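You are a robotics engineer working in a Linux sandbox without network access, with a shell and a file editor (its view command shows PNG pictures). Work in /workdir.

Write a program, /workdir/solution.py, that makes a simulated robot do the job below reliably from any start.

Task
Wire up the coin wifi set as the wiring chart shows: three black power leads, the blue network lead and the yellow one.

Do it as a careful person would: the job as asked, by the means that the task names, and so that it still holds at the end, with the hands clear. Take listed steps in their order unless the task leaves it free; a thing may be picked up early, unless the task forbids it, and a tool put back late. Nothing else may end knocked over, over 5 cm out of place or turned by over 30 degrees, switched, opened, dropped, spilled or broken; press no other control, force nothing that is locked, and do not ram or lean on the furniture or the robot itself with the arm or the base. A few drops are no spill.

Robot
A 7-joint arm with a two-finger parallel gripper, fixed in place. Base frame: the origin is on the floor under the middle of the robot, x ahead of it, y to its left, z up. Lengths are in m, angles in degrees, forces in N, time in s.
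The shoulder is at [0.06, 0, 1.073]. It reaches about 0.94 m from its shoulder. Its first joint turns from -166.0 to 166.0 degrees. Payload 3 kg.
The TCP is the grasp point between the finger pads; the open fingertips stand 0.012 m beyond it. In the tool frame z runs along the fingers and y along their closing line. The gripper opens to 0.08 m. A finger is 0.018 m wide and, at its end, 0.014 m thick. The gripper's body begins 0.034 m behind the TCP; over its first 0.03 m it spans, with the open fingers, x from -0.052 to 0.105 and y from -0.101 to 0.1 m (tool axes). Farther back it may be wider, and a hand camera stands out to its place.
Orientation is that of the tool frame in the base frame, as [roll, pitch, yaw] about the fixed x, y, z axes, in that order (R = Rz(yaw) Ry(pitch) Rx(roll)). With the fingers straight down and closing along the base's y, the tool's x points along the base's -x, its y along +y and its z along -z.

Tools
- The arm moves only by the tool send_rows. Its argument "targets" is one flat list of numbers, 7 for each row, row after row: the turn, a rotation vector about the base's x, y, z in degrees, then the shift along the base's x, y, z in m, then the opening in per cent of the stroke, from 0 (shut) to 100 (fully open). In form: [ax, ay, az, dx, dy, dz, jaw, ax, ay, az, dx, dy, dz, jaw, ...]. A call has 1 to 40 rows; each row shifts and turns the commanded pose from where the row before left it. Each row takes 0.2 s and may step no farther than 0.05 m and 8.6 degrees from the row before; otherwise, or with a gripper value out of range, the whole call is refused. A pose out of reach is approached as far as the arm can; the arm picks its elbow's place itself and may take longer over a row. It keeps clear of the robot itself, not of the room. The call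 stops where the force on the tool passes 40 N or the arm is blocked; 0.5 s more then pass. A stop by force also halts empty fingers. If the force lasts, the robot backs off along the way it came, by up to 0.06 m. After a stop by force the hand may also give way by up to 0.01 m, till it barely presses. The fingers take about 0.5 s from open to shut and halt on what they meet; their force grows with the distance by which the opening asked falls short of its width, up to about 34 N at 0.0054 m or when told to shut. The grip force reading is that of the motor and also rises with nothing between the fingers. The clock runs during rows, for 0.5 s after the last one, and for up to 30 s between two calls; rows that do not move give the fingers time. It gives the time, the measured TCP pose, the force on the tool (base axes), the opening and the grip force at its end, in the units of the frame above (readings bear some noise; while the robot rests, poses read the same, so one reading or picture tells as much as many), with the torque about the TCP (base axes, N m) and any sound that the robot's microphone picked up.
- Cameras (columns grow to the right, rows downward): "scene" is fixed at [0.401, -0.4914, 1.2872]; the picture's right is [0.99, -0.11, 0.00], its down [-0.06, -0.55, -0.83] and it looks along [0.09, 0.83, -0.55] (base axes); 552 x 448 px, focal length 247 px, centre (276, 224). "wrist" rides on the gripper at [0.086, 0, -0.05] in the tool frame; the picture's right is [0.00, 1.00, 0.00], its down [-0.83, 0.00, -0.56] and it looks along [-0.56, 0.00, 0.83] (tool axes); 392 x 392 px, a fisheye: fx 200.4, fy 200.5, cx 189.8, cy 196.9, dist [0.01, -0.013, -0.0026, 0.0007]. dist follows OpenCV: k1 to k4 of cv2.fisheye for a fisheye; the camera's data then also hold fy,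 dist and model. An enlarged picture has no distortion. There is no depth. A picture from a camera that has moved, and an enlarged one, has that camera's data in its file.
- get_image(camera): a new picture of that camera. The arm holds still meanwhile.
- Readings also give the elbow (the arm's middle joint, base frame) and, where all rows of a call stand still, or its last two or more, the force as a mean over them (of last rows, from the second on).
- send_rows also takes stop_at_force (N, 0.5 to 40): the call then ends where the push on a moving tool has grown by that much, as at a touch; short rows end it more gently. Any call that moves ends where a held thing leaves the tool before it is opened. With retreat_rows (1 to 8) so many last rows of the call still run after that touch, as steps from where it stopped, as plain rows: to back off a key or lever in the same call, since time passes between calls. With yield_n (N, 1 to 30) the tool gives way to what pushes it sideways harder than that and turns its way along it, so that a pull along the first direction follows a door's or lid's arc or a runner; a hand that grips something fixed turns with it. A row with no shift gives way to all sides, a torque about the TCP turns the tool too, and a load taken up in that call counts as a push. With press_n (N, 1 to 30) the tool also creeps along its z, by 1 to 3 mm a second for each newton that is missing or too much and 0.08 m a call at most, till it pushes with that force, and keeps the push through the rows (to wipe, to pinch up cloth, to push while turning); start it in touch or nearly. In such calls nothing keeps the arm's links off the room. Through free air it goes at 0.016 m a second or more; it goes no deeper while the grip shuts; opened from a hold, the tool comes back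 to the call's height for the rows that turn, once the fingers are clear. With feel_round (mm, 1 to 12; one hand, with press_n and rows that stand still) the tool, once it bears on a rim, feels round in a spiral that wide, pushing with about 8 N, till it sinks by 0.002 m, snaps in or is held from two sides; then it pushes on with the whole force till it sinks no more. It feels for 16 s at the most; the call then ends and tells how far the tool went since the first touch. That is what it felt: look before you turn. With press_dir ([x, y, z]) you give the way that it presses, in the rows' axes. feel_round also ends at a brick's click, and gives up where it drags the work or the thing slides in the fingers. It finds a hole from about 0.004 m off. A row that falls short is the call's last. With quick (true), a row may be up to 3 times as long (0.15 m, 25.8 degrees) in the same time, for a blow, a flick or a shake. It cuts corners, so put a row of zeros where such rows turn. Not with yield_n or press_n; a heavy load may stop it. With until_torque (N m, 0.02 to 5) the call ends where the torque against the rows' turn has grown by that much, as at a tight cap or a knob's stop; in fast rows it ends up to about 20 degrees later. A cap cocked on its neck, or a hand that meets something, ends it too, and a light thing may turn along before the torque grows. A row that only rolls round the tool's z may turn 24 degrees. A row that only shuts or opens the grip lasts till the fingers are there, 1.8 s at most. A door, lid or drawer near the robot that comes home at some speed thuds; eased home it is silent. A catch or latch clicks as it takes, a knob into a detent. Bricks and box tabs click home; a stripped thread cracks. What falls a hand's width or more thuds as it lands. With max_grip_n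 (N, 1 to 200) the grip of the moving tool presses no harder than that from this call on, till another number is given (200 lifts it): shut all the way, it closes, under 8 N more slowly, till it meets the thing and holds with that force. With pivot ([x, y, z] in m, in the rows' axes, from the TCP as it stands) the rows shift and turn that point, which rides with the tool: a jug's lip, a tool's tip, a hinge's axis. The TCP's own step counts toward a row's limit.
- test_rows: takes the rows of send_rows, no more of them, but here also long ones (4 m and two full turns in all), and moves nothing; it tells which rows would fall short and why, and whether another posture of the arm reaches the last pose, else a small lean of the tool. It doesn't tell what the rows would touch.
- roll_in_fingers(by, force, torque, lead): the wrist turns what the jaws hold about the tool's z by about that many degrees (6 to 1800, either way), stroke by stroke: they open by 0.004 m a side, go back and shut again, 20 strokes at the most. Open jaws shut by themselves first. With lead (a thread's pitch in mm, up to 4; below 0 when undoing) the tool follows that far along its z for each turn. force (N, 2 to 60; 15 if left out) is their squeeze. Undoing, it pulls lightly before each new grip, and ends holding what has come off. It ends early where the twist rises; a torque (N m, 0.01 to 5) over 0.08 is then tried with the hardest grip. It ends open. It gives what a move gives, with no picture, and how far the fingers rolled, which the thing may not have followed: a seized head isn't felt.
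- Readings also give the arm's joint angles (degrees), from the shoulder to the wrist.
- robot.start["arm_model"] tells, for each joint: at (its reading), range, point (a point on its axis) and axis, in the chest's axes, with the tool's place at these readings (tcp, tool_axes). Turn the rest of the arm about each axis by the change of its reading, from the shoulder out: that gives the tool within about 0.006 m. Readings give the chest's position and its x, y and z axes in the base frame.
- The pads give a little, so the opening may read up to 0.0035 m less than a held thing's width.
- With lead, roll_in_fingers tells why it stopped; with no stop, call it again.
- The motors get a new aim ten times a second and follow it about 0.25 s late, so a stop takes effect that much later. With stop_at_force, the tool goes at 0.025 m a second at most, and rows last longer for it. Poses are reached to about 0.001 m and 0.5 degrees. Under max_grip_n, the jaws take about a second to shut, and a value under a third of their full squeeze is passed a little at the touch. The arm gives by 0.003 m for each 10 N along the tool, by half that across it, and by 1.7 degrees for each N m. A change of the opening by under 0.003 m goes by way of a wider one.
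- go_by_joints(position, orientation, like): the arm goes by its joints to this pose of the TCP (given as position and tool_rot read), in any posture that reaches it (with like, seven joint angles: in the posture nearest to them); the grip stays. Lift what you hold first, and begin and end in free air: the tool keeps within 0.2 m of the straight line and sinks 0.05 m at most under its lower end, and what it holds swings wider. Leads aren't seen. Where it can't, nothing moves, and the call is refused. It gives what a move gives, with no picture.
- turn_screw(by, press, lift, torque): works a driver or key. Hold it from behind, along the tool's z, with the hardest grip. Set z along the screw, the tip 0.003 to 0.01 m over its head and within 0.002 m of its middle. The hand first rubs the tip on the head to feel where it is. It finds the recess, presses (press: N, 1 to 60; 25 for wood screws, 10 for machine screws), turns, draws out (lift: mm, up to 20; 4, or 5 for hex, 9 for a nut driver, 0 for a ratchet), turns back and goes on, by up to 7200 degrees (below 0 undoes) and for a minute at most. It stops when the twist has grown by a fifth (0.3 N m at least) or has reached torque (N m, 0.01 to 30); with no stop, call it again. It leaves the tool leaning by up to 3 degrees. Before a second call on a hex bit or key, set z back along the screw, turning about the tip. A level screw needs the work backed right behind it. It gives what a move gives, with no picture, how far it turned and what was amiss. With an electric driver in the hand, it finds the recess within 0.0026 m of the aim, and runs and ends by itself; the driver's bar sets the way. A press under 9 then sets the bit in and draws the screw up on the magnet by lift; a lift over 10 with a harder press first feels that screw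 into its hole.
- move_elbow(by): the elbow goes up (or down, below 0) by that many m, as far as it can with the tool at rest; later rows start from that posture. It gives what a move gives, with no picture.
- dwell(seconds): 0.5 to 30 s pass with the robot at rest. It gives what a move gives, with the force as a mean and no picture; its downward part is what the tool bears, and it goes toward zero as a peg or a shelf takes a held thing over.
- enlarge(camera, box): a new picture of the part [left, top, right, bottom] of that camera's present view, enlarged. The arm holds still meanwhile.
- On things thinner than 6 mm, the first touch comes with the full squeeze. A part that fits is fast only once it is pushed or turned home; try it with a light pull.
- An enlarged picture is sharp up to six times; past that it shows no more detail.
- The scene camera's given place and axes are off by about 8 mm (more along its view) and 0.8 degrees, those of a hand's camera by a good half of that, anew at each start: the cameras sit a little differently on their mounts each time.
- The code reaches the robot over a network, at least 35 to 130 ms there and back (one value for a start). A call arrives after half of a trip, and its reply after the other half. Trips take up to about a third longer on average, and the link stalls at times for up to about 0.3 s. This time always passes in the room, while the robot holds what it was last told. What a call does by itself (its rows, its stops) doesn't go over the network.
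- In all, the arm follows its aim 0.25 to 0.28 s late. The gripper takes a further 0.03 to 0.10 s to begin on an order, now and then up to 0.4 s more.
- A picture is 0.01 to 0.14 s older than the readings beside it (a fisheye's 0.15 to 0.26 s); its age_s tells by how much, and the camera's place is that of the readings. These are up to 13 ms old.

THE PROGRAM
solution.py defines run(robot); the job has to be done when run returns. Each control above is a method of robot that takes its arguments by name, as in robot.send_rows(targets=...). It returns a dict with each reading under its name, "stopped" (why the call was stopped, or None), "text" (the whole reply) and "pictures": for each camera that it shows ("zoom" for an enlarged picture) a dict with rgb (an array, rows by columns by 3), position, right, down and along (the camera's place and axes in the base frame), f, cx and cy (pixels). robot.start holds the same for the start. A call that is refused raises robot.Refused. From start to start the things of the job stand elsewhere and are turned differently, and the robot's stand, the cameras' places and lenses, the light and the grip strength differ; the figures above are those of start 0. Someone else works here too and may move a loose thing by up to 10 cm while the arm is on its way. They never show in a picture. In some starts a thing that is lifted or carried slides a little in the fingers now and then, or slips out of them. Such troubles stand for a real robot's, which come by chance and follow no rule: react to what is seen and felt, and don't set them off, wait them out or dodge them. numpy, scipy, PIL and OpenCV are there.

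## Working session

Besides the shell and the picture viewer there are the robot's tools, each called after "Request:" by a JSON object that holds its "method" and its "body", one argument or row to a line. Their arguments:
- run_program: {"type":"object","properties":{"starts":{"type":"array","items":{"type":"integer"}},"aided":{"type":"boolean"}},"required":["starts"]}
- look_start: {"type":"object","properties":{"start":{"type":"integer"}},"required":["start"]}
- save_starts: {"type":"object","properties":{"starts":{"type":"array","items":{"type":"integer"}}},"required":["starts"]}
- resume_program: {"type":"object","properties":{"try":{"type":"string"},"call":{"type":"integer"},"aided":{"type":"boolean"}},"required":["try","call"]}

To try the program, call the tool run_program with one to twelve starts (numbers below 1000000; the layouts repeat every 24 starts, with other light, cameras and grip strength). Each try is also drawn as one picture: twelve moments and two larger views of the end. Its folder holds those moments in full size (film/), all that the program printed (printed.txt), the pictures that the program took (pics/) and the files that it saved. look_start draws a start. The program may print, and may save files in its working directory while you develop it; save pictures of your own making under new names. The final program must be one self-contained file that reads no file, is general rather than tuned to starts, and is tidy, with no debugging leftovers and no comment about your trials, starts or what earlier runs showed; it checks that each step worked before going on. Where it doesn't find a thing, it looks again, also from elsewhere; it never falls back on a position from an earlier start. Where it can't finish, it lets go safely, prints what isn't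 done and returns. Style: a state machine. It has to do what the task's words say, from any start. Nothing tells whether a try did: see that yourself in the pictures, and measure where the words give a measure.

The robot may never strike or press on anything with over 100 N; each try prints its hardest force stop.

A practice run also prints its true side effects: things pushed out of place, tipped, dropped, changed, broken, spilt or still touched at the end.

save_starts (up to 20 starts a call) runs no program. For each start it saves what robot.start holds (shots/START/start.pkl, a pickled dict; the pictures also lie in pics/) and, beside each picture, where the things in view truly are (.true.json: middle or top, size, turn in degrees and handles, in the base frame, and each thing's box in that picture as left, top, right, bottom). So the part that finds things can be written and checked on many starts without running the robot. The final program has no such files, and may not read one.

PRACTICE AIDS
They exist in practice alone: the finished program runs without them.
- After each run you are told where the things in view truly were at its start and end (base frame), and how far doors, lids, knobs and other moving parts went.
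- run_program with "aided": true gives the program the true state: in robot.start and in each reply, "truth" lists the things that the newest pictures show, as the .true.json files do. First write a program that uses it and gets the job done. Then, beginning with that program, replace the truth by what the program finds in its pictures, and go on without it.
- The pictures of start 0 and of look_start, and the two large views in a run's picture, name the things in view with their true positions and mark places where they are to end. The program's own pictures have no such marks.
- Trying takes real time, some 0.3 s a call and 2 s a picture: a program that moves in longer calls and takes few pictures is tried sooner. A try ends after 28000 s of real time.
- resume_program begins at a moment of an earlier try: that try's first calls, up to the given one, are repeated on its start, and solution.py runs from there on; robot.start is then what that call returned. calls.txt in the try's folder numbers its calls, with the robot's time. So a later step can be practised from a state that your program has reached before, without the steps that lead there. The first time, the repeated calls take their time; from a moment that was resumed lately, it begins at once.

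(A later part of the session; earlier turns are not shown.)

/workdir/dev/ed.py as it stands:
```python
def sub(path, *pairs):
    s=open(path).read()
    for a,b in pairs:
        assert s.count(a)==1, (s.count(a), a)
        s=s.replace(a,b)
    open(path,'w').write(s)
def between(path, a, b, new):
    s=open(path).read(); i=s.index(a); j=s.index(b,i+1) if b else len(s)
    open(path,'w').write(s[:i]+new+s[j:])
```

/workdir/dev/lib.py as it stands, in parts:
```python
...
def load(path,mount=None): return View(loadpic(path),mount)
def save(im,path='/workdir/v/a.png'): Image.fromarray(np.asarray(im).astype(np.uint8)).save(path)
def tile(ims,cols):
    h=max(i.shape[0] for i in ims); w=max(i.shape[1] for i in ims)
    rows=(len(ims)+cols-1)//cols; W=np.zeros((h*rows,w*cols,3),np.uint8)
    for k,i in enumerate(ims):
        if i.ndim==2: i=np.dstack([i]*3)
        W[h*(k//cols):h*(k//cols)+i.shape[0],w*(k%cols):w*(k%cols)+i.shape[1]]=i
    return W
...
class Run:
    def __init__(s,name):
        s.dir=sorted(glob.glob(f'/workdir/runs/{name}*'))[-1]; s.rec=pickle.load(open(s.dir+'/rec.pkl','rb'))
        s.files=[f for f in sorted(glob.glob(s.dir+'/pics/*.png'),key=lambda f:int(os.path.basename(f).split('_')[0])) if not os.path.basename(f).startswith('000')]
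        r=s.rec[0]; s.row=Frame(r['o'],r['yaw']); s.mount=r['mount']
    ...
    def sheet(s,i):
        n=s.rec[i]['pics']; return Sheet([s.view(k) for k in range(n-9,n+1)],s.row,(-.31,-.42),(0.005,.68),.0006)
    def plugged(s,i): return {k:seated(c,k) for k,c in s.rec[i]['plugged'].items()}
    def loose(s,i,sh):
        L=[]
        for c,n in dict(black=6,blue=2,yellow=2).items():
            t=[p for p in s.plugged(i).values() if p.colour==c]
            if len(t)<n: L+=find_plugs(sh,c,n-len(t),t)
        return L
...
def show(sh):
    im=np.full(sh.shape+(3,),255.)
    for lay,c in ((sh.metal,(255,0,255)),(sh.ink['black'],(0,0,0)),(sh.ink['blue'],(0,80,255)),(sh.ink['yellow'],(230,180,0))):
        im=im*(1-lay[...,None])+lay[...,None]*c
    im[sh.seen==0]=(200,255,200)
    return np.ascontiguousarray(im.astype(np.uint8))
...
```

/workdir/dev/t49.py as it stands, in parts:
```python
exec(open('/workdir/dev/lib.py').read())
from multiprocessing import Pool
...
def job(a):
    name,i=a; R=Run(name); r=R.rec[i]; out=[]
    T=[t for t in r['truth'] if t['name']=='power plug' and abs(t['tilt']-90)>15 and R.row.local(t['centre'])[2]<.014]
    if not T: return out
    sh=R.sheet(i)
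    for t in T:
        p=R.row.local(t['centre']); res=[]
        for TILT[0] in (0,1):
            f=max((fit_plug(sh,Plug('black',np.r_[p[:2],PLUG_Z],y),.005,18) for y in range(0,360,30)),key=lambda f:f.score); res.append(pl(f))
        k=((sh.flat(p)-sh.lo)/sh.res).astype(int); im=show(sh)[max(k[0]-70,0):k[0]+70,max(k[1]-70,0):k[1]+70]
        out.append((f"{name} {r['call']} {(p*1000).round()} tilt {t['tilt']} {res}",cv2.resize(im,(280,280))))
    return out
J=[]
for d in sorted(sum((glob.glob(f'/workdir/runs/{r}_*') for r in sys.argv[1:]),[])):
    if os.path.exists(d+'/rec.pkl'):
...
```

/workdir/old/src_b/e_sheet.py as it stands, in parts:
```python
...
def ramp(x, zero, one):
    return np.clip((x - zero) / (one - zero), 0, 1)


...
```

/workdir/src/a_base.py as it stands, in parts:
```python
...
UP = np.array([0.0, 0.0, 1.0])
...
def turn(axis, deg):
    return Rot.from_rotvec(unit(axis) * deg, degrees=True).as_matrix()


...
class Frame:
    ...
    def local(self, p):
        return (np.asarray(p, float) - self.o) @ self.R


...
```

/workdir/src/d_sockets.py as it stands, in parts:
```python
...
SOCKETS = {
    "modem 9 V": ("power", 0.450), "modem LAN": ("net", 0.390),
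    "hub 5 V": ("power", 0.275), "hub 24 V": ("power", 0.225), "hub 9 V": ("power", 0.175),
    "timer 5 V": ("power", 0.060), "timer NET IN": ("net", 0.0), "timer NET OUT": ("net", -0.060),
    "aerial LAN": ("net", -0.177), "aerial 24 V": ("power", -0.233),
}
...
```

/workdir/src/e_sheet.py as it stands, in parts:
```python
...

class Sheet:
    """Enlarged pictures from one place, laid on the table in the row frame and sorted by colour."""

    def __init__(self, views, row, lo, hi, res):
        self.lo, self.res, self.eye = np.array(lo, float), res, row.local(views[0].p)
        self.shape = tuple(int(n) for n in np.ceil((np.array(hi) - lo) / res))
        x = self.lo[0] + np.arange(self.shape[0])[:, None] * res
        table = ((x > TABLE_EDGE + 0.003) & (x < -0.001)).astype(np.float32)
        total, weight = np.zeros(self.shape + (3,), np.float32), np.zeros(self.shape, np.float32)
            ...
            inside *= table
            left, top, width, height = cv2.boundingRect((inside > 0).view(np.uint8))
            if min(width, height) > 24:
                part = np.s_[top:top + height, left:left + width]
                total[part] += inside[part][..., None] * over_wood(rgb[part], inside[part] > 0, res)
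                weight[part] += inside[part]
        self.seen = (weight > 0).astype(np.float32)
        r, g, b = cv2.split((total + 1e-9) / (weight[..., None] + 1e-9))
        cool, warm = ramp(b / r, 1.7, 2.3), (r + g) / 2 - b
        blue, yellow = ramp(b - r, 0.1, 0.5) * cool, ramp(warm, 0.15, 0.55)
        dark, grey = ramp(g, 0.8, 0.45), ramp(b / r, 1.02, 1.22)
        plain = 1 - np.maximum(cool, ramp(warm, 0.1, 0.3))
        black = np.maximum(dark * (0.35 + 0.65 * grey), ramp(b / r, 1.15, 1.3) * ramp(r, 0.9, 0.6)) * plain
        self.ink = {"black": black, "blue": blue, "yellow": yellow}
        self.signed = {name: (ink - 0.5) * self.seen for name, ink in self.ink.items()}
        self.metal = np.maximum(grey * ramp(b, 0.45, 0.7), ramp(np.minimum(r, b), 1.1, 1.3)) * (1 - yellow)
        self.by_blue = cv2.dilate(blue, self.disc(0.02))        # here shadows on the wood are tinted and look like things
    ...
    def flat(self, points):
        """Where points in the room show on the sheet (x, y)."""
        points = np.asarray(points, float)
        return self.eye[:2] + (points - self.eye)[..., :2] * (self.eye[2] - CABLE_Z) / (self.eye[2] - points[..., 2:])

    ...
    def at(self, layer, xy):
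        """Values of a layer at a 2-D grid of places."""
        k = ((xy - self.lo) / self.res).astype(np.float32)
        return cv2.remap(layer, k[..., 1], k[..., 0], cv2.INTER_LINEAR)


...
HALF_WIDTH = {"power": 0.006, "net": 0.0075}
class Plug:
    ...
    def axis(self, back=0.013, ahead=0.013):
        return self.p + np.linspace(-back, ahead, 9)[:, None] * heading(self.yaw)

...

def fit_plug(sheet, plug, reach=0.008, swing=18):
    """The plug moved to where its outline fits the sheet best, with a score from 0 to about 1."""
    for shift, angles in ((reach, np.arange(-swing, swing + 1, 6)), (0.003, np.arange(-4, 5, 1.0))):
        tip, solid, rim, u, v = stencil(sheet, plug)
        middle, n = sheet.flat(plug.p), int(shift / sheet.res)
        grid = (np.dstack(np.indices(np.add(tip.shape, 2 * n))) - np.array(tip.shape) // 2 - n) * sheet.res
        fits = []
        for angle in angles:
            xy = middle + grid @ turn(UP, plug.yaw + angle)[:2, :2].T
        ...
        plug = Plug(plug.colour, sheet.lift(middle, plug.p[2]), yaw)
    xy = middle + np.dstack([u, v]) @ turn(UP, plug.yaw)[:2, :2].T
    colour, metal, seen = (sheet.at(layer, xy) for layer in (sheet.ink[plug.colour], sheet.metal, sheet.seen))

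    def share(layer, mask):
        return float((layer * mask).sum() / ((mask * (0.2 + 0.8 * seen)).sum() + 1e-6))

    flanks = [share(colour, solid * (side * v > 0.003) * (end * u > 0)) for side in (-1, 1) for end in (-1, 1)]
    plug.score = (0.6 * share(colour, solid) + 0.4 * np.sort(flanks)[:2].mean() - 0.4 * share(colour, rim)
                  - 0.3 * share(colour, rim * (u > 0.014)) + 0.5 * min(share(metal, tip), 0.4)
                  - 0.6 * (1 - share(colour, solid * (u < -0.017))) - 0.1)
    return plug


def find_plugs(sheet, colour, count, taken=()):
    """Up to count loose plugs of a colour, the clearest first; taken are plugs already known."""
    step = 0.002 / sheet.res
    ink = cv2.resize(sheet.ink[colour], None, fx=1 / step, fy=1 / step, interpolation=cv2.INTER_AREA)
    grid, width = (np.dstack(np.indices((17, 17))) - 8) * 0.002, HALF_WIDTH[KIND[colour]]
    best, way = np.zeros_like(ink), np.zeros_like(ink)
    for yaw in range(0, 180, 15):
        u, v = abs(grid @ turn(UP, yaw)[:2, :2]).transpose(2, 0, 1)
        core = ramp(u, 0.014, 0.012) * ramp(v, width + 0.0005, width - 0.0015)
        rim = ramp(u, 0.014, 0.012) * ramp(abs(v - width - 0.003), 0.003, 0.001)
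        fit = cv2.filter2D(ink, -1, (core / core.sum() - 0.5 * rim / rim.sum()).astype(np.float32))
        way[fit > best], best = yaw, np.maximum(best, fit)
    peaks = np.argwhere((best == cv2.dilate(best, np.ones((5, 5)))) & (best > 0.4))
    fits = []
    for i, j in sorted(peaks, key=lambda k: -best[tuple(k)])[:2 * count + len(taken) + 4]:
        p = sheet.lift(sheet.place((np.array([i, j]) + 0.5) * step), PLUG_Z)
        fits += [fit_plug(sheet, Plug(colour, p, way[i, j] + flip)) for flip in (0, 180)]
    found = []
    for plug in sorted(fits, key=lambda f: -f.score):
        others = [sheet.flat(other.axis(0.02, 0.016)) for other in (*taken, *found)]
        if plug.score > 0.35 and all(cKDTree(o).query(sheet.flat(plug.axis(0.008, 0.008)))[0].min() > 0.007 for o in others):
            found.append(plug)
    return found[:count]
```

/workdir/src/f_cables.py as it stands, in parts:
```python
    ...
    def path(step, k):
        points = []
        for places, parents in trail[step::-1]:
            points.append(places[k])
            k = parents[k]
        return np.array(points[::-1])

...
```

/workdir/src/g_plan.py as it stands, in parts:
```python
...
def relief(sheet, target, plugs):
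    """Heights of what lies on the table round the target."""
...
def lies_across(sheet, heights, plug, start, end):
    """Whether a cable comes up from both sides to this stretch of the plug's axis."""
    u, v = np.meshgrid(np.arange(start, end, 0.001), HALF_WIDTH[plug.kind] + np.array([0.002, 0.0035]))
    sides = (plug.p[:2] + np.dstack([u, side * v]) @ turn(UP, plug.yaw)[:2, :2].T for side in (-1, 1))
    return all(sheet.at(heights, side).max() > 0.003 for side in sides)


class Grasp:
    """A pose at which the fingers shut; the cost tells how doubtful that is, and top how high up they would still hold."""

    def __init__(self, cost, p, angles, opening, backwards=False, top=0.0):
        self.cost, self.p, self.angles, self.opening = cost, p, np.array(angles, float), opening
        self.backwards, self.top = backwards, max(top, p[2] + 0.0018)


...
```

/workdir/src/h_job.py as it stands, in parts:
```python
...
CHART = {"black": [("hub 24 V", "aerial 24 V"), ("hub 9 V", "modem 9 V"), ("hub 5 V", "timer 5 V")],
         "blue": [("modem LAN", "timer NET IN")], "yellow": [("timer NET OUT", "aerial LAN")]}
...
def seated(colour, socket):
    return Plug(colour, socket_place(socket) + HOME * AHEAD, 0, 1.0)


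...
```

View /workdir/v/a.png

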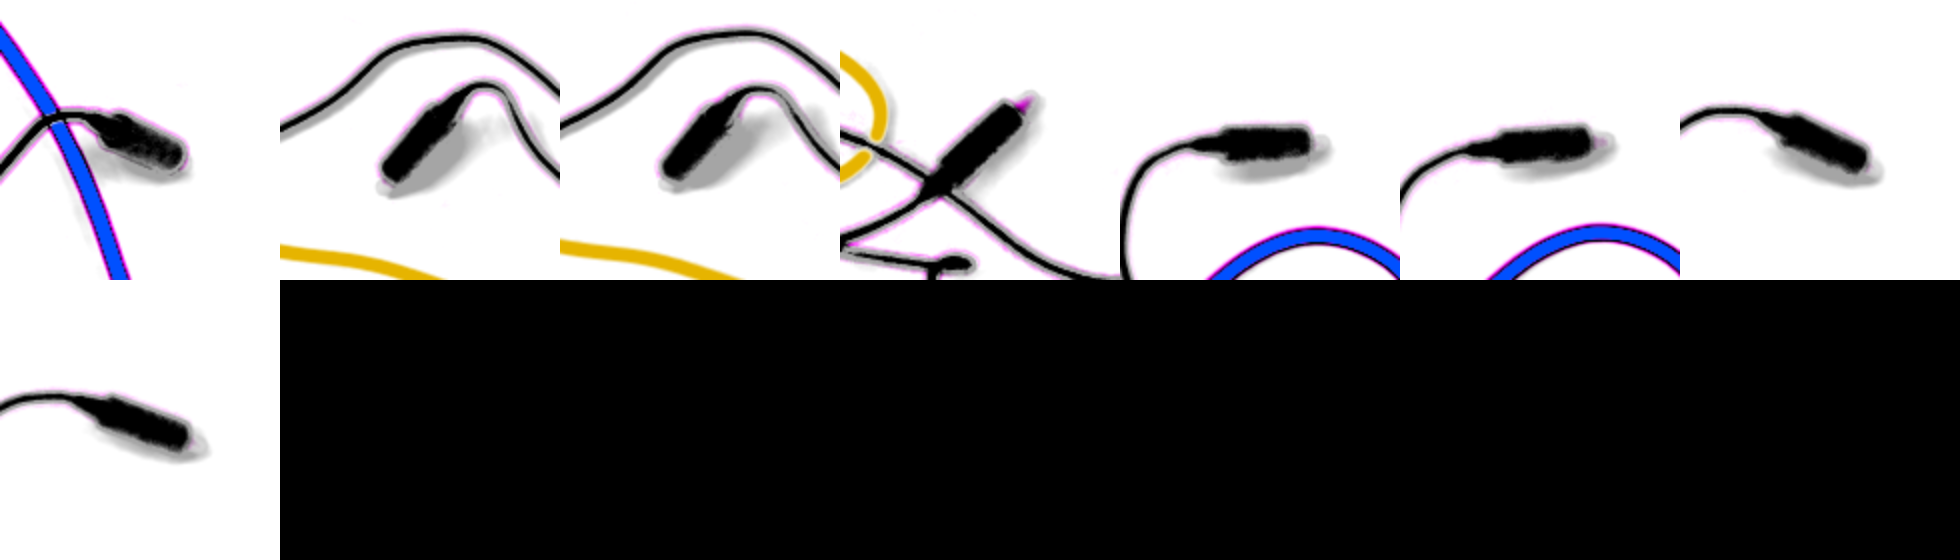

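```bash
cd /workdir && cat > dev/t50.py <<'E'
exec(open('/workdir/dev/lib.py').read())
from multiprocessing import Pool
import inspect
src=open('/workdir/src/e_sheet.py').read()
a=src.index('def fit_plug'); code=src[a:].replace('''    return plug


def find''','''    plug.F=[]
    for c in (colour, ramp(colour,.4,.7)):
        fl=[share(c, solid * (side * v > 0.003) * (end * u > 0)) for side in (-1, 1) for end in (-1, 1)]
        plug.F+=[share(c,solid),np.sort(fl)[:2].mean(),share(c,rim),share(c,rim*(u>.014)),share(c,solid*(u<-.017))]
    plug.F+=[share(metal,tip)]
    return plug


def find''').replace("    found = []\n","    return fits\n    found=[]\n")
exec(code)
def job(a):
    name,i=a; R=Run(name); r=R.rec[i]
    try: sh=R.sheet(i)
    except Exception: return []
    taken=[p for p in R.plugged(i).values() if p.colour=='black']
    T=[(R.row.local(t['centre']),t['tilt']) for t in r['truth'] if t['name']=='power plug']
    out=[]
    for p in find_plugs(sh,'black',6-len(taken),taken):
        others=[sh.flat(o.axis(.02,.016)) for o in taken]
        if not all(cKDTree(o).query(sh.flat(p.axis(0.008, 0.008)))[0].min() > 0.007 for o in others): continue
        d=[np.linalg.norm(q[:2]-p.p[:2]) for q,_ in T]; k=int(np.argmin(d))
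        out.append(dict(run=name,i=i,call=r['call'],p=p.p,yaw=p.yaw,score=p.score,F=p.F,d=d[k],k=k,z=T[k][0][2],tilt=T[k][1]))
    return out
J=[]
for d in sorted(sum((glob.glob(f'/workdir/runs/{r}_*') for r in sys.argv[1:]),[])):
    if os.path.exists(d+'/rec.pkl'):
        n=os.path.basename(d); J+=[(n,i) for i,r in enumerate(Run(n).rec) if r['truth'] and sum(c=='black' for c in r['plugged'].values())<6]
print(len(J))
with Pool(2) as P: O=sum(P.map(job,J),[])
pickle.dump(O,open('/workdir/dev/cands.pkl','wb')); print(len(O))
E
time python3 dev/t50.py 019 020 021 022 023 024 032
```

```text
263
3821
real	9m13.273s
user	17m32.618s
sys	0m5.190s
```

```bash
cd /workdir && cat > dev/t51.py <<'E'
import pickle,numpy as np,collections
O=pickle.load(open('/workdir/dev/cands.pkl','rb'))
G=collections.defaultdict(list)
for o in O: G[o['run'],o['i']].append(o)
def sc(F,h,w=(.6,.4,.4,.3,.6,.5)):
    f=F[5:10] if h else F[:5]
    return w[0]*f[0]+w[1]*f[1]-w[2]*f[2]-w[3]*f[3]-w[4]*(1-f[4])+w[5]*min(F[10],.4)-.1
def mix(F): # raw for solid, hard for rim
    return .6*F[0]+.4*F[1]-.4*F[7]-.3*F[8]-.6*(1-F[4])+.5*min(F[10],.4)-.1
def mix2(F):
    return .6*F[0]+.4*F[1]-.6*F[7]-.3*F[8]-.6*(1-F[4])+.5*min(F[10],.4)-.1
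for name,fn in dict(raw=lambda F:sc(F,0),hard=lambda F:sc(F,1),mix=mix,mix2=mix2).items():
    T,Fa,Ti,flip=[],[],[],[]
    for g in G.values():
        by=collections.defaultdict(list)
        for o in g:
            if o['d']<.006: by[o['k']].append(o)
        for l in by.values():
            b=max(l,key=lambda o:fn(o['F'])); b0=max(l,key=lambda o:o['score'])
            if b['z']<.015:
                (Ti if abs(b['tilt']-90)>15 else T).append(fn(b['F']))
                opp=[fn(o['F']) for o in g if o['k']==b['k'] and o['d']<.015 and abs((o['yaw']-b0['yaw']+180)%360-180)>120]
                if opp: flip.append(fn(b0['F'])-max(opp))
        Fa+=[max([fn(o['F']) for o in g if o['d']>.02],default=-1)]
    print(name,'true',np.percentile(T,[0,.5,1,2,5,50]).round(2),'false',np.percentile(Fa,[50,80,90,95,98,100]).round(2),'tilted',np.sort(Ti).round(2),'flip',np.percentile(flip,[0,.5,1,5]).round(2))
E
python3 dev/t51.py
```

```text
raw true [0.17 0.19 0.21 0.26 0.45 0.6 ] false [-0.    0.12  0.21  0.29  0.39  0.67] tilted [0.08 0.08 0.09 0.09 0.14 0.17 0.21 0.26 0.28 0.37 0.61] flip [-0.18  0.04  0.04  0.15]
hard true [-0.    0.01  0.05  0.11  0.4   0.58] false [-0.06  0.08  0.18  0.25  0.37  0.73] tilted [-0.08  0.01  0.01  0.02  0.05  0.06  0.08  0.16  0.17  0.3   0.59] flip [-0.35 -0.05 -0.02  0.14]
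mix true [0.24 0.26 0.29 0.34 0.54 0.67] false [0.03 0.15 0.24 0.32 0.4  0.72] tilted [0.11 0.11 0.11 0.13 0.17 0.22 0.26 0.31 0.31 0.42 0.67] flip [-0.19  0.02  0.04  0.17]
mix2 true [0.24 0.26 0.29 0.34 0.52 0.67] false [0.01 0.13 0.21 0.29 0.36 0.66] tilted [0.11 0.11 0.11 0.13 0.17 0.22 0.26 0.31 0.31 0.42 0.66] flip [-0.18  0.03  0.04  0.17]
```

```bash
cd /workdir && cat >> dev/t51.py <<'E'
print()
np.set_printoptions(precision=2,suppress=True,linewidth=200)
for g in G.values():
    by=collections.defaultdict(list)
    for o in g:
        if o['d']<.006: by[o['k']].append(o)
    for l in by.values():
        b=max(l,key=lambda o:o['score'])
        if b['z']<.015 and b['score']<.3: print(b['run'],b['call'],(b['p'][:2]*1000).round(),round(b['yaw']),b['tilt'],round(b['score'],2),np.array(b['F']))
E
python3 dev/t51.py | tail -n +6
```

```text
019_start32 198 [-140.  371.] 54 59 0.09 [0.64 0.37 0.06 0.01 0.46 0.62 0.22 0.   0.   0.42 0.01]
019_start32 239 [-140.  371.] 54 59 0.08 [0.64 0.36 0.06 0.01 0.45 0.62 0.21 0.   0.   0.42 0.01]
019_start32 283 [-140.  371.] 54 59 0.08 [0.64 0.36 0.06 0.01 0.46 0.62 0.21 0.   0.   0.42 0.01]
032_start34 576 [-191.  269.] 63 57 0.14 [0.68 0.47 0.09 0.   0.46 0.65 0.34 0.   0.   0.37 0.  ]
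032_start36 339 [-185. -231.] -36 85 0.18 [0.69 0.36 0.14 0.05 0.59 0.6  0.02 0.   0.   0.47 0.07]
032_start36 375 [-185. -231.] -37 85 0.25 [0.7  0.36 0.14 0.07 0.61 0.61 0.03 0.   0.   0.51 0.18]
032_start36 388 [-185. -231.] -36 85 0.21 [0.7  0.37 0.14 0.05 0.6  0.62 0.06 0.   0.   0.48 0.1 ]
032_start36 419 [-185. -231.] -37 85 0.27 [0.7  0.36 0.14 0.07 0.61 0.62 0.04 0.   0.   0.51 0.23]
032_start36 448 [-185. -231.] -37 85 0.26 [0.7  0.37 0.14 0.07 0.6  0.62 0.04 0.   0.   0.5  0.21]
032_start36 461 [-185. -231.] -36 85 0.19 [0.69 0.36 0.14 0.05 0.58 0.61 0.03 0.   0.   0.47 0.1 ]
032_start36 491 [-185. -231.] -37 85 0.27 [0.71 0.37 0.14 0.07 0.6  0.62 0.06 0.   0.   0.5  0.24]
032_start36 504 [-186. -231.] -36 85 0.17 [0.69 0.36 0.14 0.05 0.58 0.6  0.02 0.   0.   0.46 0.08]
032_start36 547 [-185. -231.] -37 85 0.25 [0.7  0.36 0.14 0.07 0.62 0.61 0.02 0.   0.   0.52 0.18]
032_start36 577 [-185. -231.] -37 85 0.23 [0.7  0.36 0.14 0.07 0.6  0.61 0.03 0.   0.   0.5  0.17]
032_start36 607 [-185. -231.] -37 85 0.24 [0.7  0.37 0.14 0.07 0.6  0.61 0.04 0.   0.   0.49 0.19]
032_start36 620 [-185. -231.] -37 85 0.2 [0.69 0.37 0.14 0.05 0.58 0.61 0.04 0.   0.   0.47 0.11]
032_start36 650 [-185. -231.] -37 85 0.26 [0.7  0.36 0.14 0.07 0.61 0.61 0.03 0.   0.   0.5  0.21]
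032_start36 663 [-185. -231.] -36 85 0.19 [0.7  0.37 0.14 0.05 0.59 0.61 0.04 0.   0.   0.48 0.07]
032_start36 692 [-185. -231.] -37 85 0.24 [0.7  0.37 0.14 0.07 0.58 0.62 0.06 0.   0.   0.47 0.2 ]
032_start36 705 [-185. -231.] -36 85 0.18 [0.69 0.36 0.14 0.05 0.59 0.61 0.03 0.   0.   0.48 0.06]
032_start36 744 [-186. -231.] -37 85 0.26 [0.7  0.37 0.14 0.07 0.58 0.62 0.05 0.   0.   0.48 0.25]
032_start36 774 [-185. -231.] -36 84 0.21 [0.69 0.36 0.14 0.07 0.59 0.6  0.03 0.   0.   0.5  0.14]
032_start36 806 [-154.  -19.] -39 67 0.17 [0.72 0.38 0.11 0.03 0.55 0.65 0.1  0.   0.   0.47 0.01]
032_start36 820 [-154.  -19.] -40 67 0.09 [0.68 0.36 0.1  0.   0.47 0.6  0.07 0.   0.   0.39 0.  ]
032_start37 644 [-220.  170.] 89 66 0.26 [0.75 0.47 0.09 0.04 0.61 0.7  0.27 0.   0.   0.54 0.01]
032_start37 699 [-239.  232.] 63 66 0.21 [0.74 0.41 0.08 0.03 0.57 0.68 0.17 0.   0.   0.5  0.01]
032_start37 712 [-238.  232.] 68 66 0.28 [0.75 0.43 0.05 0.04 0.63 0.7  0.24 0.   0.   0.56 0.02]
```

```bash
cd /workdir && cat > dev/t52.py <<'E'
exec(open('/workdir/dev/lib.py').read())
src=open('/workdir/src/e_sheet.py').read()
a=src.index('class Sheet'); b=src.index('# -----',a)
exec(src[a:b].replace("        cool, warm =","        self.rgb=(r,g,b)\n        cool, warm ="))
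ims=[]
for name,call,xy in [('032_start36',339,(-185,-231)),('032_start37',699,(-239,232)),('019_start32',198,(-140,371)),('032_start34',44,(-138,130)),('032_start26',44,None),('032_start28',44,None),('032_start31',44,None),('032_start42',44,None)]:
    R=Run(name); i=int(np.argmin([abs(r['call']-call) for r in R.rec])); sh=R.sheet(i)
    if xy is None: xy=min((R.row.local(t['centre'])[:2]*1000 for t in R.rec[i]['truth'] if t['name']=='power plug'),key=lambda p:p[1])
    k=((sh.flat(np.r_[np.array(xy)/1000,.006])-sh.lo)/sh.res).astype(int); w=np.s_[max(k[0]-55,0):k[0]+55,k[1]-55:k[1]+55]
    r,g,b=(c[w] for c in sh.rgb)
    up=lambda im: cv2.resize(np.clip(im,0,255).astype(np.uint8),(220,220),interpolation=cv2.INTER_NEAREST)
    ims.append([up(np.dstack([r,g,b])*200),up(cv2.applyColorMap(np.clip(g*255,0,255).astype(np.uint8),cv2.COLORMAP_TURBO)[...,::-1]),up(cv2.applyColorMap(np.clip((b/r-.8)*255,0,255).astype(np.uint8),cv2.COLORMAP_TURBO)[...,::-1]),up(show(sh)[w])])
save(tile([r[j] for j in range(4) for r in ims],8))
E
python3 dev/t52.py
```

```text
(no output)
```

View /workdir/v/a.png

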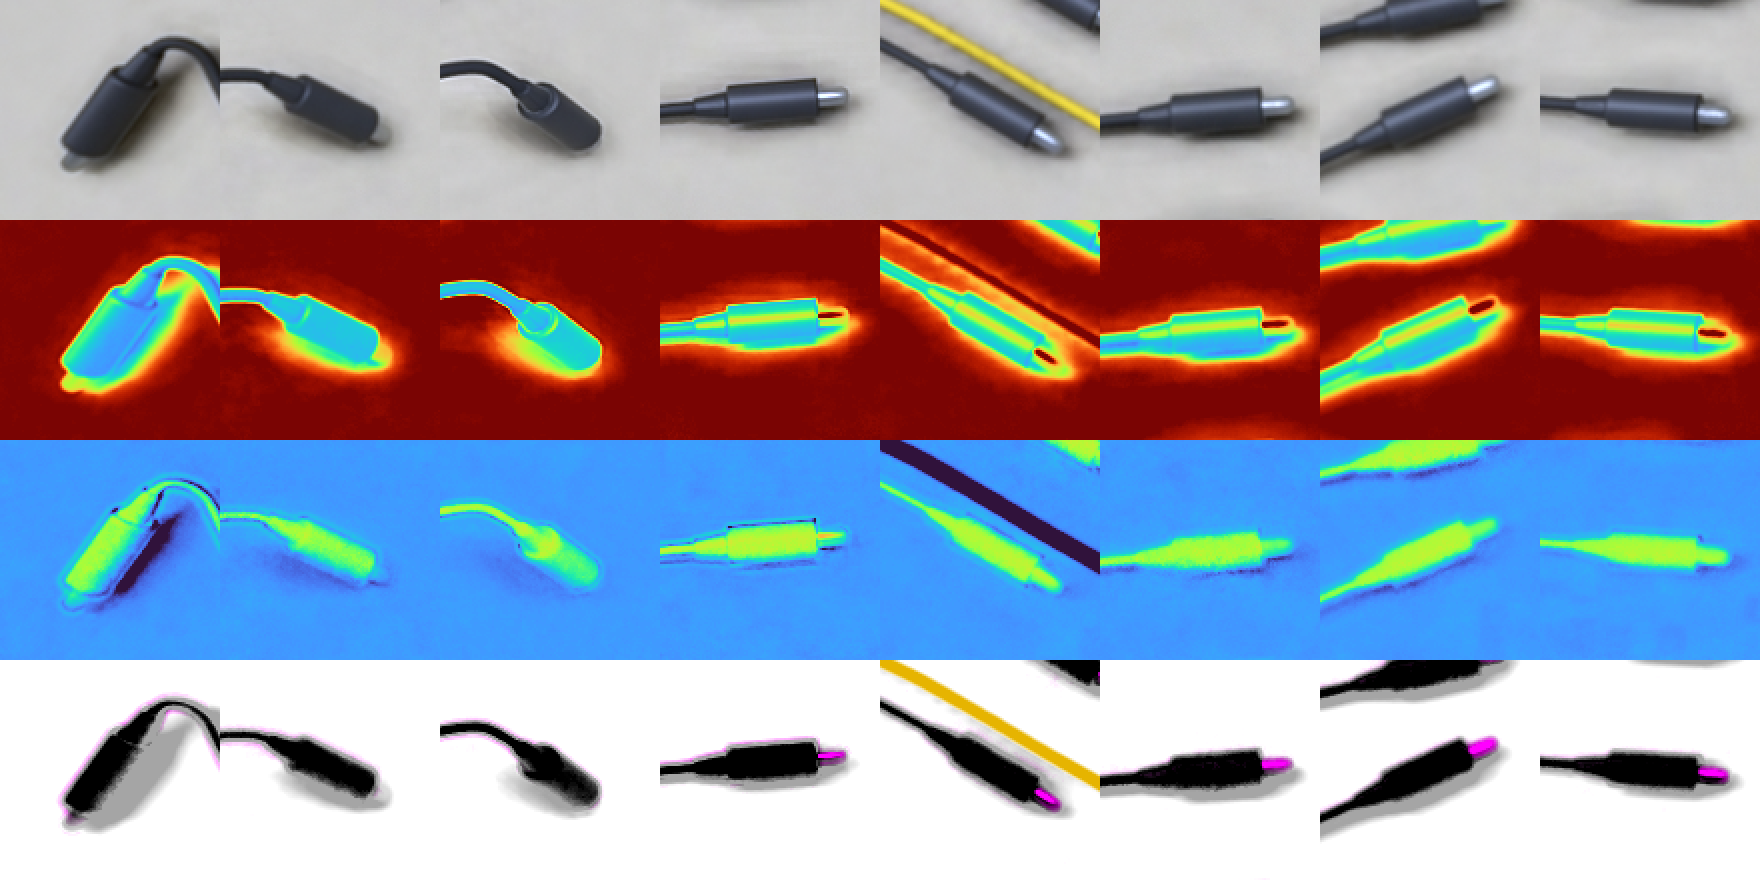

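```bash
cd /workdir && python3 - <<'E'
import re
s=open('dev/t51.py').read()
s=s[:s.index('print()\n')]
s=s.replace("dict(raw=lambda F:sc(F,0),hard=lambda F:sc(F,1),mix=mix,mix2=mix2)","dict(raw=lambda F:sc(F,0),iso=lambda F:sc(F,0)+.2*np.clip(1-F[7]/.03,0,1),iso2=lambda F:mix2(F)+.15*np.clip(1-F[7]/.02,0,1),iso3=lambda F:mix2(F)+.3*(1-F[4])+.15*np.clip(1-F[7]/.02,0,1)-.1)")
s+='''
fn=lambda F:mix2(F)+.15*np.clip(1-F[7]/.02,0,1)
np.set_printoptions(precision=2,suppress=True,linewidth=200)
for o in sorted((o for o in O if o['d']>.02),key=lambda o:-fn(o['F']))[:40:2]: print(o['run'],o['call'],(o['p'][:2]*1000).round(),round(o['d']*1000),round(o['score'],2),round(fn(o['F']),2),np.array(o['F']))
'''
open('dev/t51.py','w').write(s)
E
python3 dev/t51.py
```

```text
raw true [0.17 0.19 0.21 0.26 0.45 0.6 ] false [-0.    0.12  0.21  0.29  0.39  0.67] tilted [0.08 0.08 0.09 0.09 0.14 0.17 0.21 0.26 0.28 0.37 0.61] flip [-0.18  0.04  0.04  0.15]
iso true [0.37 0.39 0.4  0.43 0.48 0.76] false [0.01 0.12 0.23 0.3  0.39 0.67] tilted [0.28 0.28 0.29 0.29 0.32 0.37 0.41 0.46 0.48 0.57 0.61] flip [-0.    0.05  0.11  0.23]
iso2 true [0.39 0.41 0.44 0.48 0.54 0.79] false [0.01 0.13 0.23 0.29 0.36 0.66] tilted [0.26 0.26 0.26 0.28 0.3  0.37 0.41 0.46 0.46 0.57 0.66] flip [-0.05  0.06  0.11  0.23]
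iso3 true [0.4  0.42 0.45 0.48 0.52 0.76] false [0.04 0.12 0.19 0.24 0.3  0.57] tilted [0.32 0.32 0.32 0.34 0.36 0.41 0.43 0.47 0.48 0.55 0.6 ] flip [0.03 0.07 0.1  0.21]
019_start32 315 [-107.  262.] 40 0.67 0.66 [0.92 0.78 0.32 0.12 0.99 0.93 0.79 0.27 0.02 1.   0.15]
019_start32 315 [-62. 330.] 41 0.54 0.51 [0.93 0.8  0.26 0.48 1.   0.93 0.78 0.24 0.47 1.   0.01]
019_start32 315 [-62. 329.] 40 0.54 0.5 [0.93 0.8  0.26 0.48 1.   0.93 0.78 0.24 0.47 1.   0.01]
019_start32 315 [ -9. 364.] 90 0.58 0.5 [0.91 0.77 0.44 0.   1.   0.91 0.76 0.43 0.   1.   0.  ]
019_start32 315 [-53. 340.] 55 0.44 0.38 [0.94 0.78 0.37 0.5  0.92 0.94 0.76 0.35 0.49 0.92 0.01]
019_start32 239 [-151.  286.] 85 0.39 0.36 [0.69 0.44 0.26 0.34 0.84 0.67 0.41 0.23 0.31 0.82 0.69]
019_start32 283 [-151.  287.] 85 0.39 0.36 [0.69 0.44 0.26 0.33 0.84 0.66 0.4  0.23 0.3  0.81 0.7 ]
022_start32 202 [-146.  398.] 40 0.32 0.34 [0.67 0.53 0.14 0.29 0.88 0.62 0.5  0.09 0.23 0.89 0.05]
022_start32 276 [-48. 309.] 46 0.39 0.33 [0.81 0.58 0.34 0.45 0.96 0.8  0.56 0.33 0.44 0.97 0.13]
022_start36 328 [-167.  223.] 153 0.33 0.33 [0.6  0.27 0.21 0.24 0.87 0.53 0.1  0.17 0.21 0.88 0.95]
032_start24 235 [-124.  228.] 120 0.34 0.31 [0.65 0.39 0.31 0.26 0.82 0.63 0.29 0.27 0.21 0.8  0.64]
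022_start32 160 [-79. 343.] 55 0.3 0.3 [0.6  0.43 0.13 0.3  0.89 0.58 0.4  0.09 0.28 0.89 0.15]
032_start24 273 [-117.  220.] 112 0.32 0.29 [0.72 0.56 0.3  0.27 0.81 0.7  0.53 0.26 0.23 0.82 0.16]
032_start24 235 [-118.  219.] 112 0.31 0.29 [0.71 0.56 0.3  0.26 0.8  0.69 0.52 0.26 0.23 0.8  0.16]
022_start32 276 [-19. 363.] 87 0.14 0.28 [0.53 0.   0.   0.   0.84 0.52 0.   0.   0.   0.82 0.03]
019_start31 436 [-253.  231.] 45 0.26 0.28 [0.67 0.22 0.06 0.17 0.91 0.66 0.07 0.04 0.12 0.95 0.  ]
019_start31 202 [-179. -222.] 166 0.15 0.27 [0.5  0.11 0.03 0.01 0.86 0.45 0.01 0.01 0.   0.86 0.  ]
032_start34 653 [-159.  139.] 90 0.28 0.26 [0.65 0.65 0.27 0.22 0.5  0.59 0.62 0.22 0.2  0.44 0.67]
019_start31 233 [-179. -223.] 166 0.14 0.25 [0.49 0.1  0.03 0.01 0.87 0.44 0.01 0.01 0.   0.87 0.  ]
022_start32 160 [-71. 346.] 60 0.25 0.25 [0.62 0.54 0.1  0.27 0.78 0.59 0.5  0.07 0.24 0.75 0.03]
```

```bash
cd /workdir && grep -n "\.score" src/*.py | cut -c1-170; python3 - <<'E'
exec(open('dev/ed.py').read())
sub('src/e_sheet.py',('''    plug.score = (0.6 * share(colour, solid) + 0.4 * np.sort(flanks)[:2].mean() - 0.4 * share(colour, rim)
                  - 0.3 * share(colour, rim * (u > 0.014)) + 0.5 * min(share(metal, tip), 0.4)
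                  - 0.6 * (1 - share(colour, solid * (u < -0.017))) - 0.1)
''','''    around, ahead = (share(ramp(colour, 0.4, 0.7), mask) for mask in (rim, rim * (u > 0.014)))
    plug.score = (0.6 * share(colour, solid) + 0.4 * np.sort(flanks)[:2].mean() + 0.3 * share(colour, solid * (u < -0.017))
                  + 0.5 * min(share(metal, tip), 0.4) + 0.15 * ramp(around, 0.02, 0) - 0.6 * around - 0.3 * ahead - 0.5)
'''),("plug.score > 0.35 and","plug.score > 0.31 and"))
sub('src/g_plan.py',('''class Grasp:''','''def lies_on(sheet, plug):
    """Whether a cable of another colour runs over the plug's body."""
    u, v = np.meshgrid(np.linspace(-0.011, 0.011, 23), np.linspace(-1, 1, 11) * (HALF_WIDTH[plug.kind] - 0.0015))
    top = sheet.flat(plug.p + np.dstack([u, v, 0 * u + 0.005]) @ turn(UP, plug.yaw).T)
    return sum((sheet.at(ink, top) > 0.6).mean() for colour, ink in sheet.ink.items() if colour != plug.colour)


class Grasp:'''))
E
cat > dev/t53.py <<'E'
exec(open('/workdir/dev/lib.py').read())
from multiprocessing import Pool
def job(a):
    name,i=a; R=Run(name); r=R.rec[i]; sh=R.sheet(i); out=[]; pg=R.plugged(i); L=R.loose(i,sh)
    T=[R.row.local(t['centre']) for t in r['truth'] if 'plug' in t['name']]
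    for p in L:
        h=relief(sh,p,L+list(pg.values())); m=lies_on(sh,p); im=None
        if m>.02:
            k=((sh.flat(p.p)-sh.lo)/sh.res).astype(int); im=cv2.resize(show(sh)[max(k[0]-55,0):k[0]+55,max(k[1]-55,0):k[1]+55],(190,190))
            cv2.putText(im,f"{m:.2f} {int(lies_across(sh,h,p,-.012,.024))}",(3,18),0,.6,(255,0,0),2)
        out.append(('L',p.colour,p.score,min(np.linalg.norm(q-p.p) for q in T),m,im,name,r['call']))
    for s,p in pg.items(): out.append(('S',p.colour,fit_plug(sh,p,.006,6).score,0,0,None,name,r['call']))
    for s in SOCKETS:
        if s not in pg: c='black' if SOCKETS[s][0]=='power' else 'blue' if s in CHART['blue'][0] else 'yellow'; out.append(('E',c,fit_plug(sh,seated(c,s),.006,6).score,0,0,None,name,(r['call'],s)))
    return out
J=[]
for d in sorted(sum((glob.glob(f'/workdir/runs/{r}_*') for r in sys.argv[1:]),[])):
    n=os.path.basename(d); J+=[(n,i) for i,r in enumerate(Run(n).rec) if r['truth']]
with Pool(2) as P: O=sum(P.map(job,J),[])
for c in CHART:
    for k,f in dict(true=lambda o:o[0]=='L' and o[3]<.008,false=lambda o:o[0]=='L' and o[3]>=.008,seated=lambda o:o[0]=='S',empty=lambda o:o[0]=='E').items():
        s=[o[2] for o in O if o[1]==c and f(o)]
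        if s: print(c,k,len(s),np.percentile(s,[0,1,5,50,95,99,100]).round(2))
print([(o[6][4:],o[7],round(o[2],2)) for o in O if o[0]=='E' and o[2]>.1])
I=sorted((o for o in O if o[5] is not None),key=lambda o:o[4]); print(len(I))
save(tile([o[5] for o in I[::max(1,len(I)//45)]][:50],10))
E
time python3 dev/t53.py 032
```

```text
src/e_sheet.py:105:        self.colour, self.kind, self.p, self.yaw, self.score = colour, KIND[colour], np.array(p, float), wrap(yaw), score
src/e_sheet.py:164:    plug.score = (0.6 * share(colour, solid) + 0.4 * np.sort(flanks)[:2].mean() - 0.4 * share(colour, rim)
src/e_sheet.py:188:    for plug in sorted(fits, key=lambda f: -f.score):
src/e_sheet.py:190:        if plug.score > 0.35 and all(cKDTree(o).query(sheet.flat(plug.axis(0.008, 0.008)))[0].min() > 0.007 for o in others):
src/h_job.py:143:        step.cost = 0.1 * (step.grasp.cost - step.landing.score)
src/h_job.py:282:                if socket not in self.felt and fit_plug(self.sheet, plug, 0.006, 6).score < 0.05]
src/h_job.py:438:        if seen.score < 0.3 or seen.offset(plug) > 0.013:
black true 329 [0.34 0.42 0.49 0.76 0.86 0.87 0.89]
black false 28 [0.33 0.34 0.36 0.53 0.6  0.61 0.61]
black seated 831 [0.16 0.31 0.41 0.49 0.55 0.56 0.57]
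black empty 357 [-0.43 -0.35 -0.35 -0.35  0.51  0.54  0.55]
blue true 244 [0.56 0.63 0.77 0.89 1.01 1.03 1.04]
blue seated 152 [0.32 0.41 0.54 0.68 0.73 0.74 0.75]
blue empty 244 [-0.42 -0.35 -0.35 -0.35 -0.35 -0.35 -0.35]
yellow true 348 [0.39 0.43 0.7  0.91 1.02 1.04 1.04]
yellow false 2 [0.39 0.4  0.42 0.64 0.86 0.88 0.89]
yellow seated 44 [0.54 0.54 0.56 0.68 0.72 0.73 0.73]
yellow empty 352 [-0.44 -0.43 -0.35 -0.35 -0.35 -0.29 -0.24]
[('start36', (136, 'hub 5 V'), np.float64(0.51)), ('start36', (175, 'hub 5 V'), np.float64(0.52)), ('start36', (204, 'hub 5 V'), np.float64(0.51)), ('start36', (247, 'hub 5 V'), np.float64(0.52)), ('start36', (287, 'hub 5 V'), np.float64(0.52)), ('start36', (326, 'hub 5 V'), np.float64(0.53)), ('start36', (339, 'hub 5 V'), np.float64(0.51)), ('start36', (375, 'hub 5 V'), np.float64(0.53)), ('start36', (388, 'hub 5 V'), np.float64(0.52)), ('start36', (419, 'hub 5 V'), np.float64(0.54)), ('start36', (448, 'hub 5 V'), np.float64(0.53)), ('start36', (461, 'hub 5 V'), np.float64(0.52)), ('start36', (491, 'hub 5 V'), np.float64(0.53)), ('start36', (504, 'hub 5 V'), np.float64(0.5)), ('start36', (547, 'hub 5 V'), np.float64(0.54)), ('start36', (577, 'hub 5 V'), np.float64(0.55)), ('start36', (607, 'hub 5 V'), np.float64(0.53)), ('start36', (620, 'hub 5 V'), np.float64(0.51)), ('start36', (650, 'hub 5 V'), np.float64(0.54)), ('start36', (663, 'hub 5 V'), np.float64(0.51)), ('start36', (692, 'hub 5 V'), np.float64(0.53)), ('start36', (705, 'hub 5 V'), np.float64(0.52)), ('start36', (744, 'hub 5 V'), np.float64(0.55)), ('start36', (774, 'hub 5 V'), np.float64(0.54))]
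59
real	8m7.886s
user	15m26.363s
sys	0m5.231s
```

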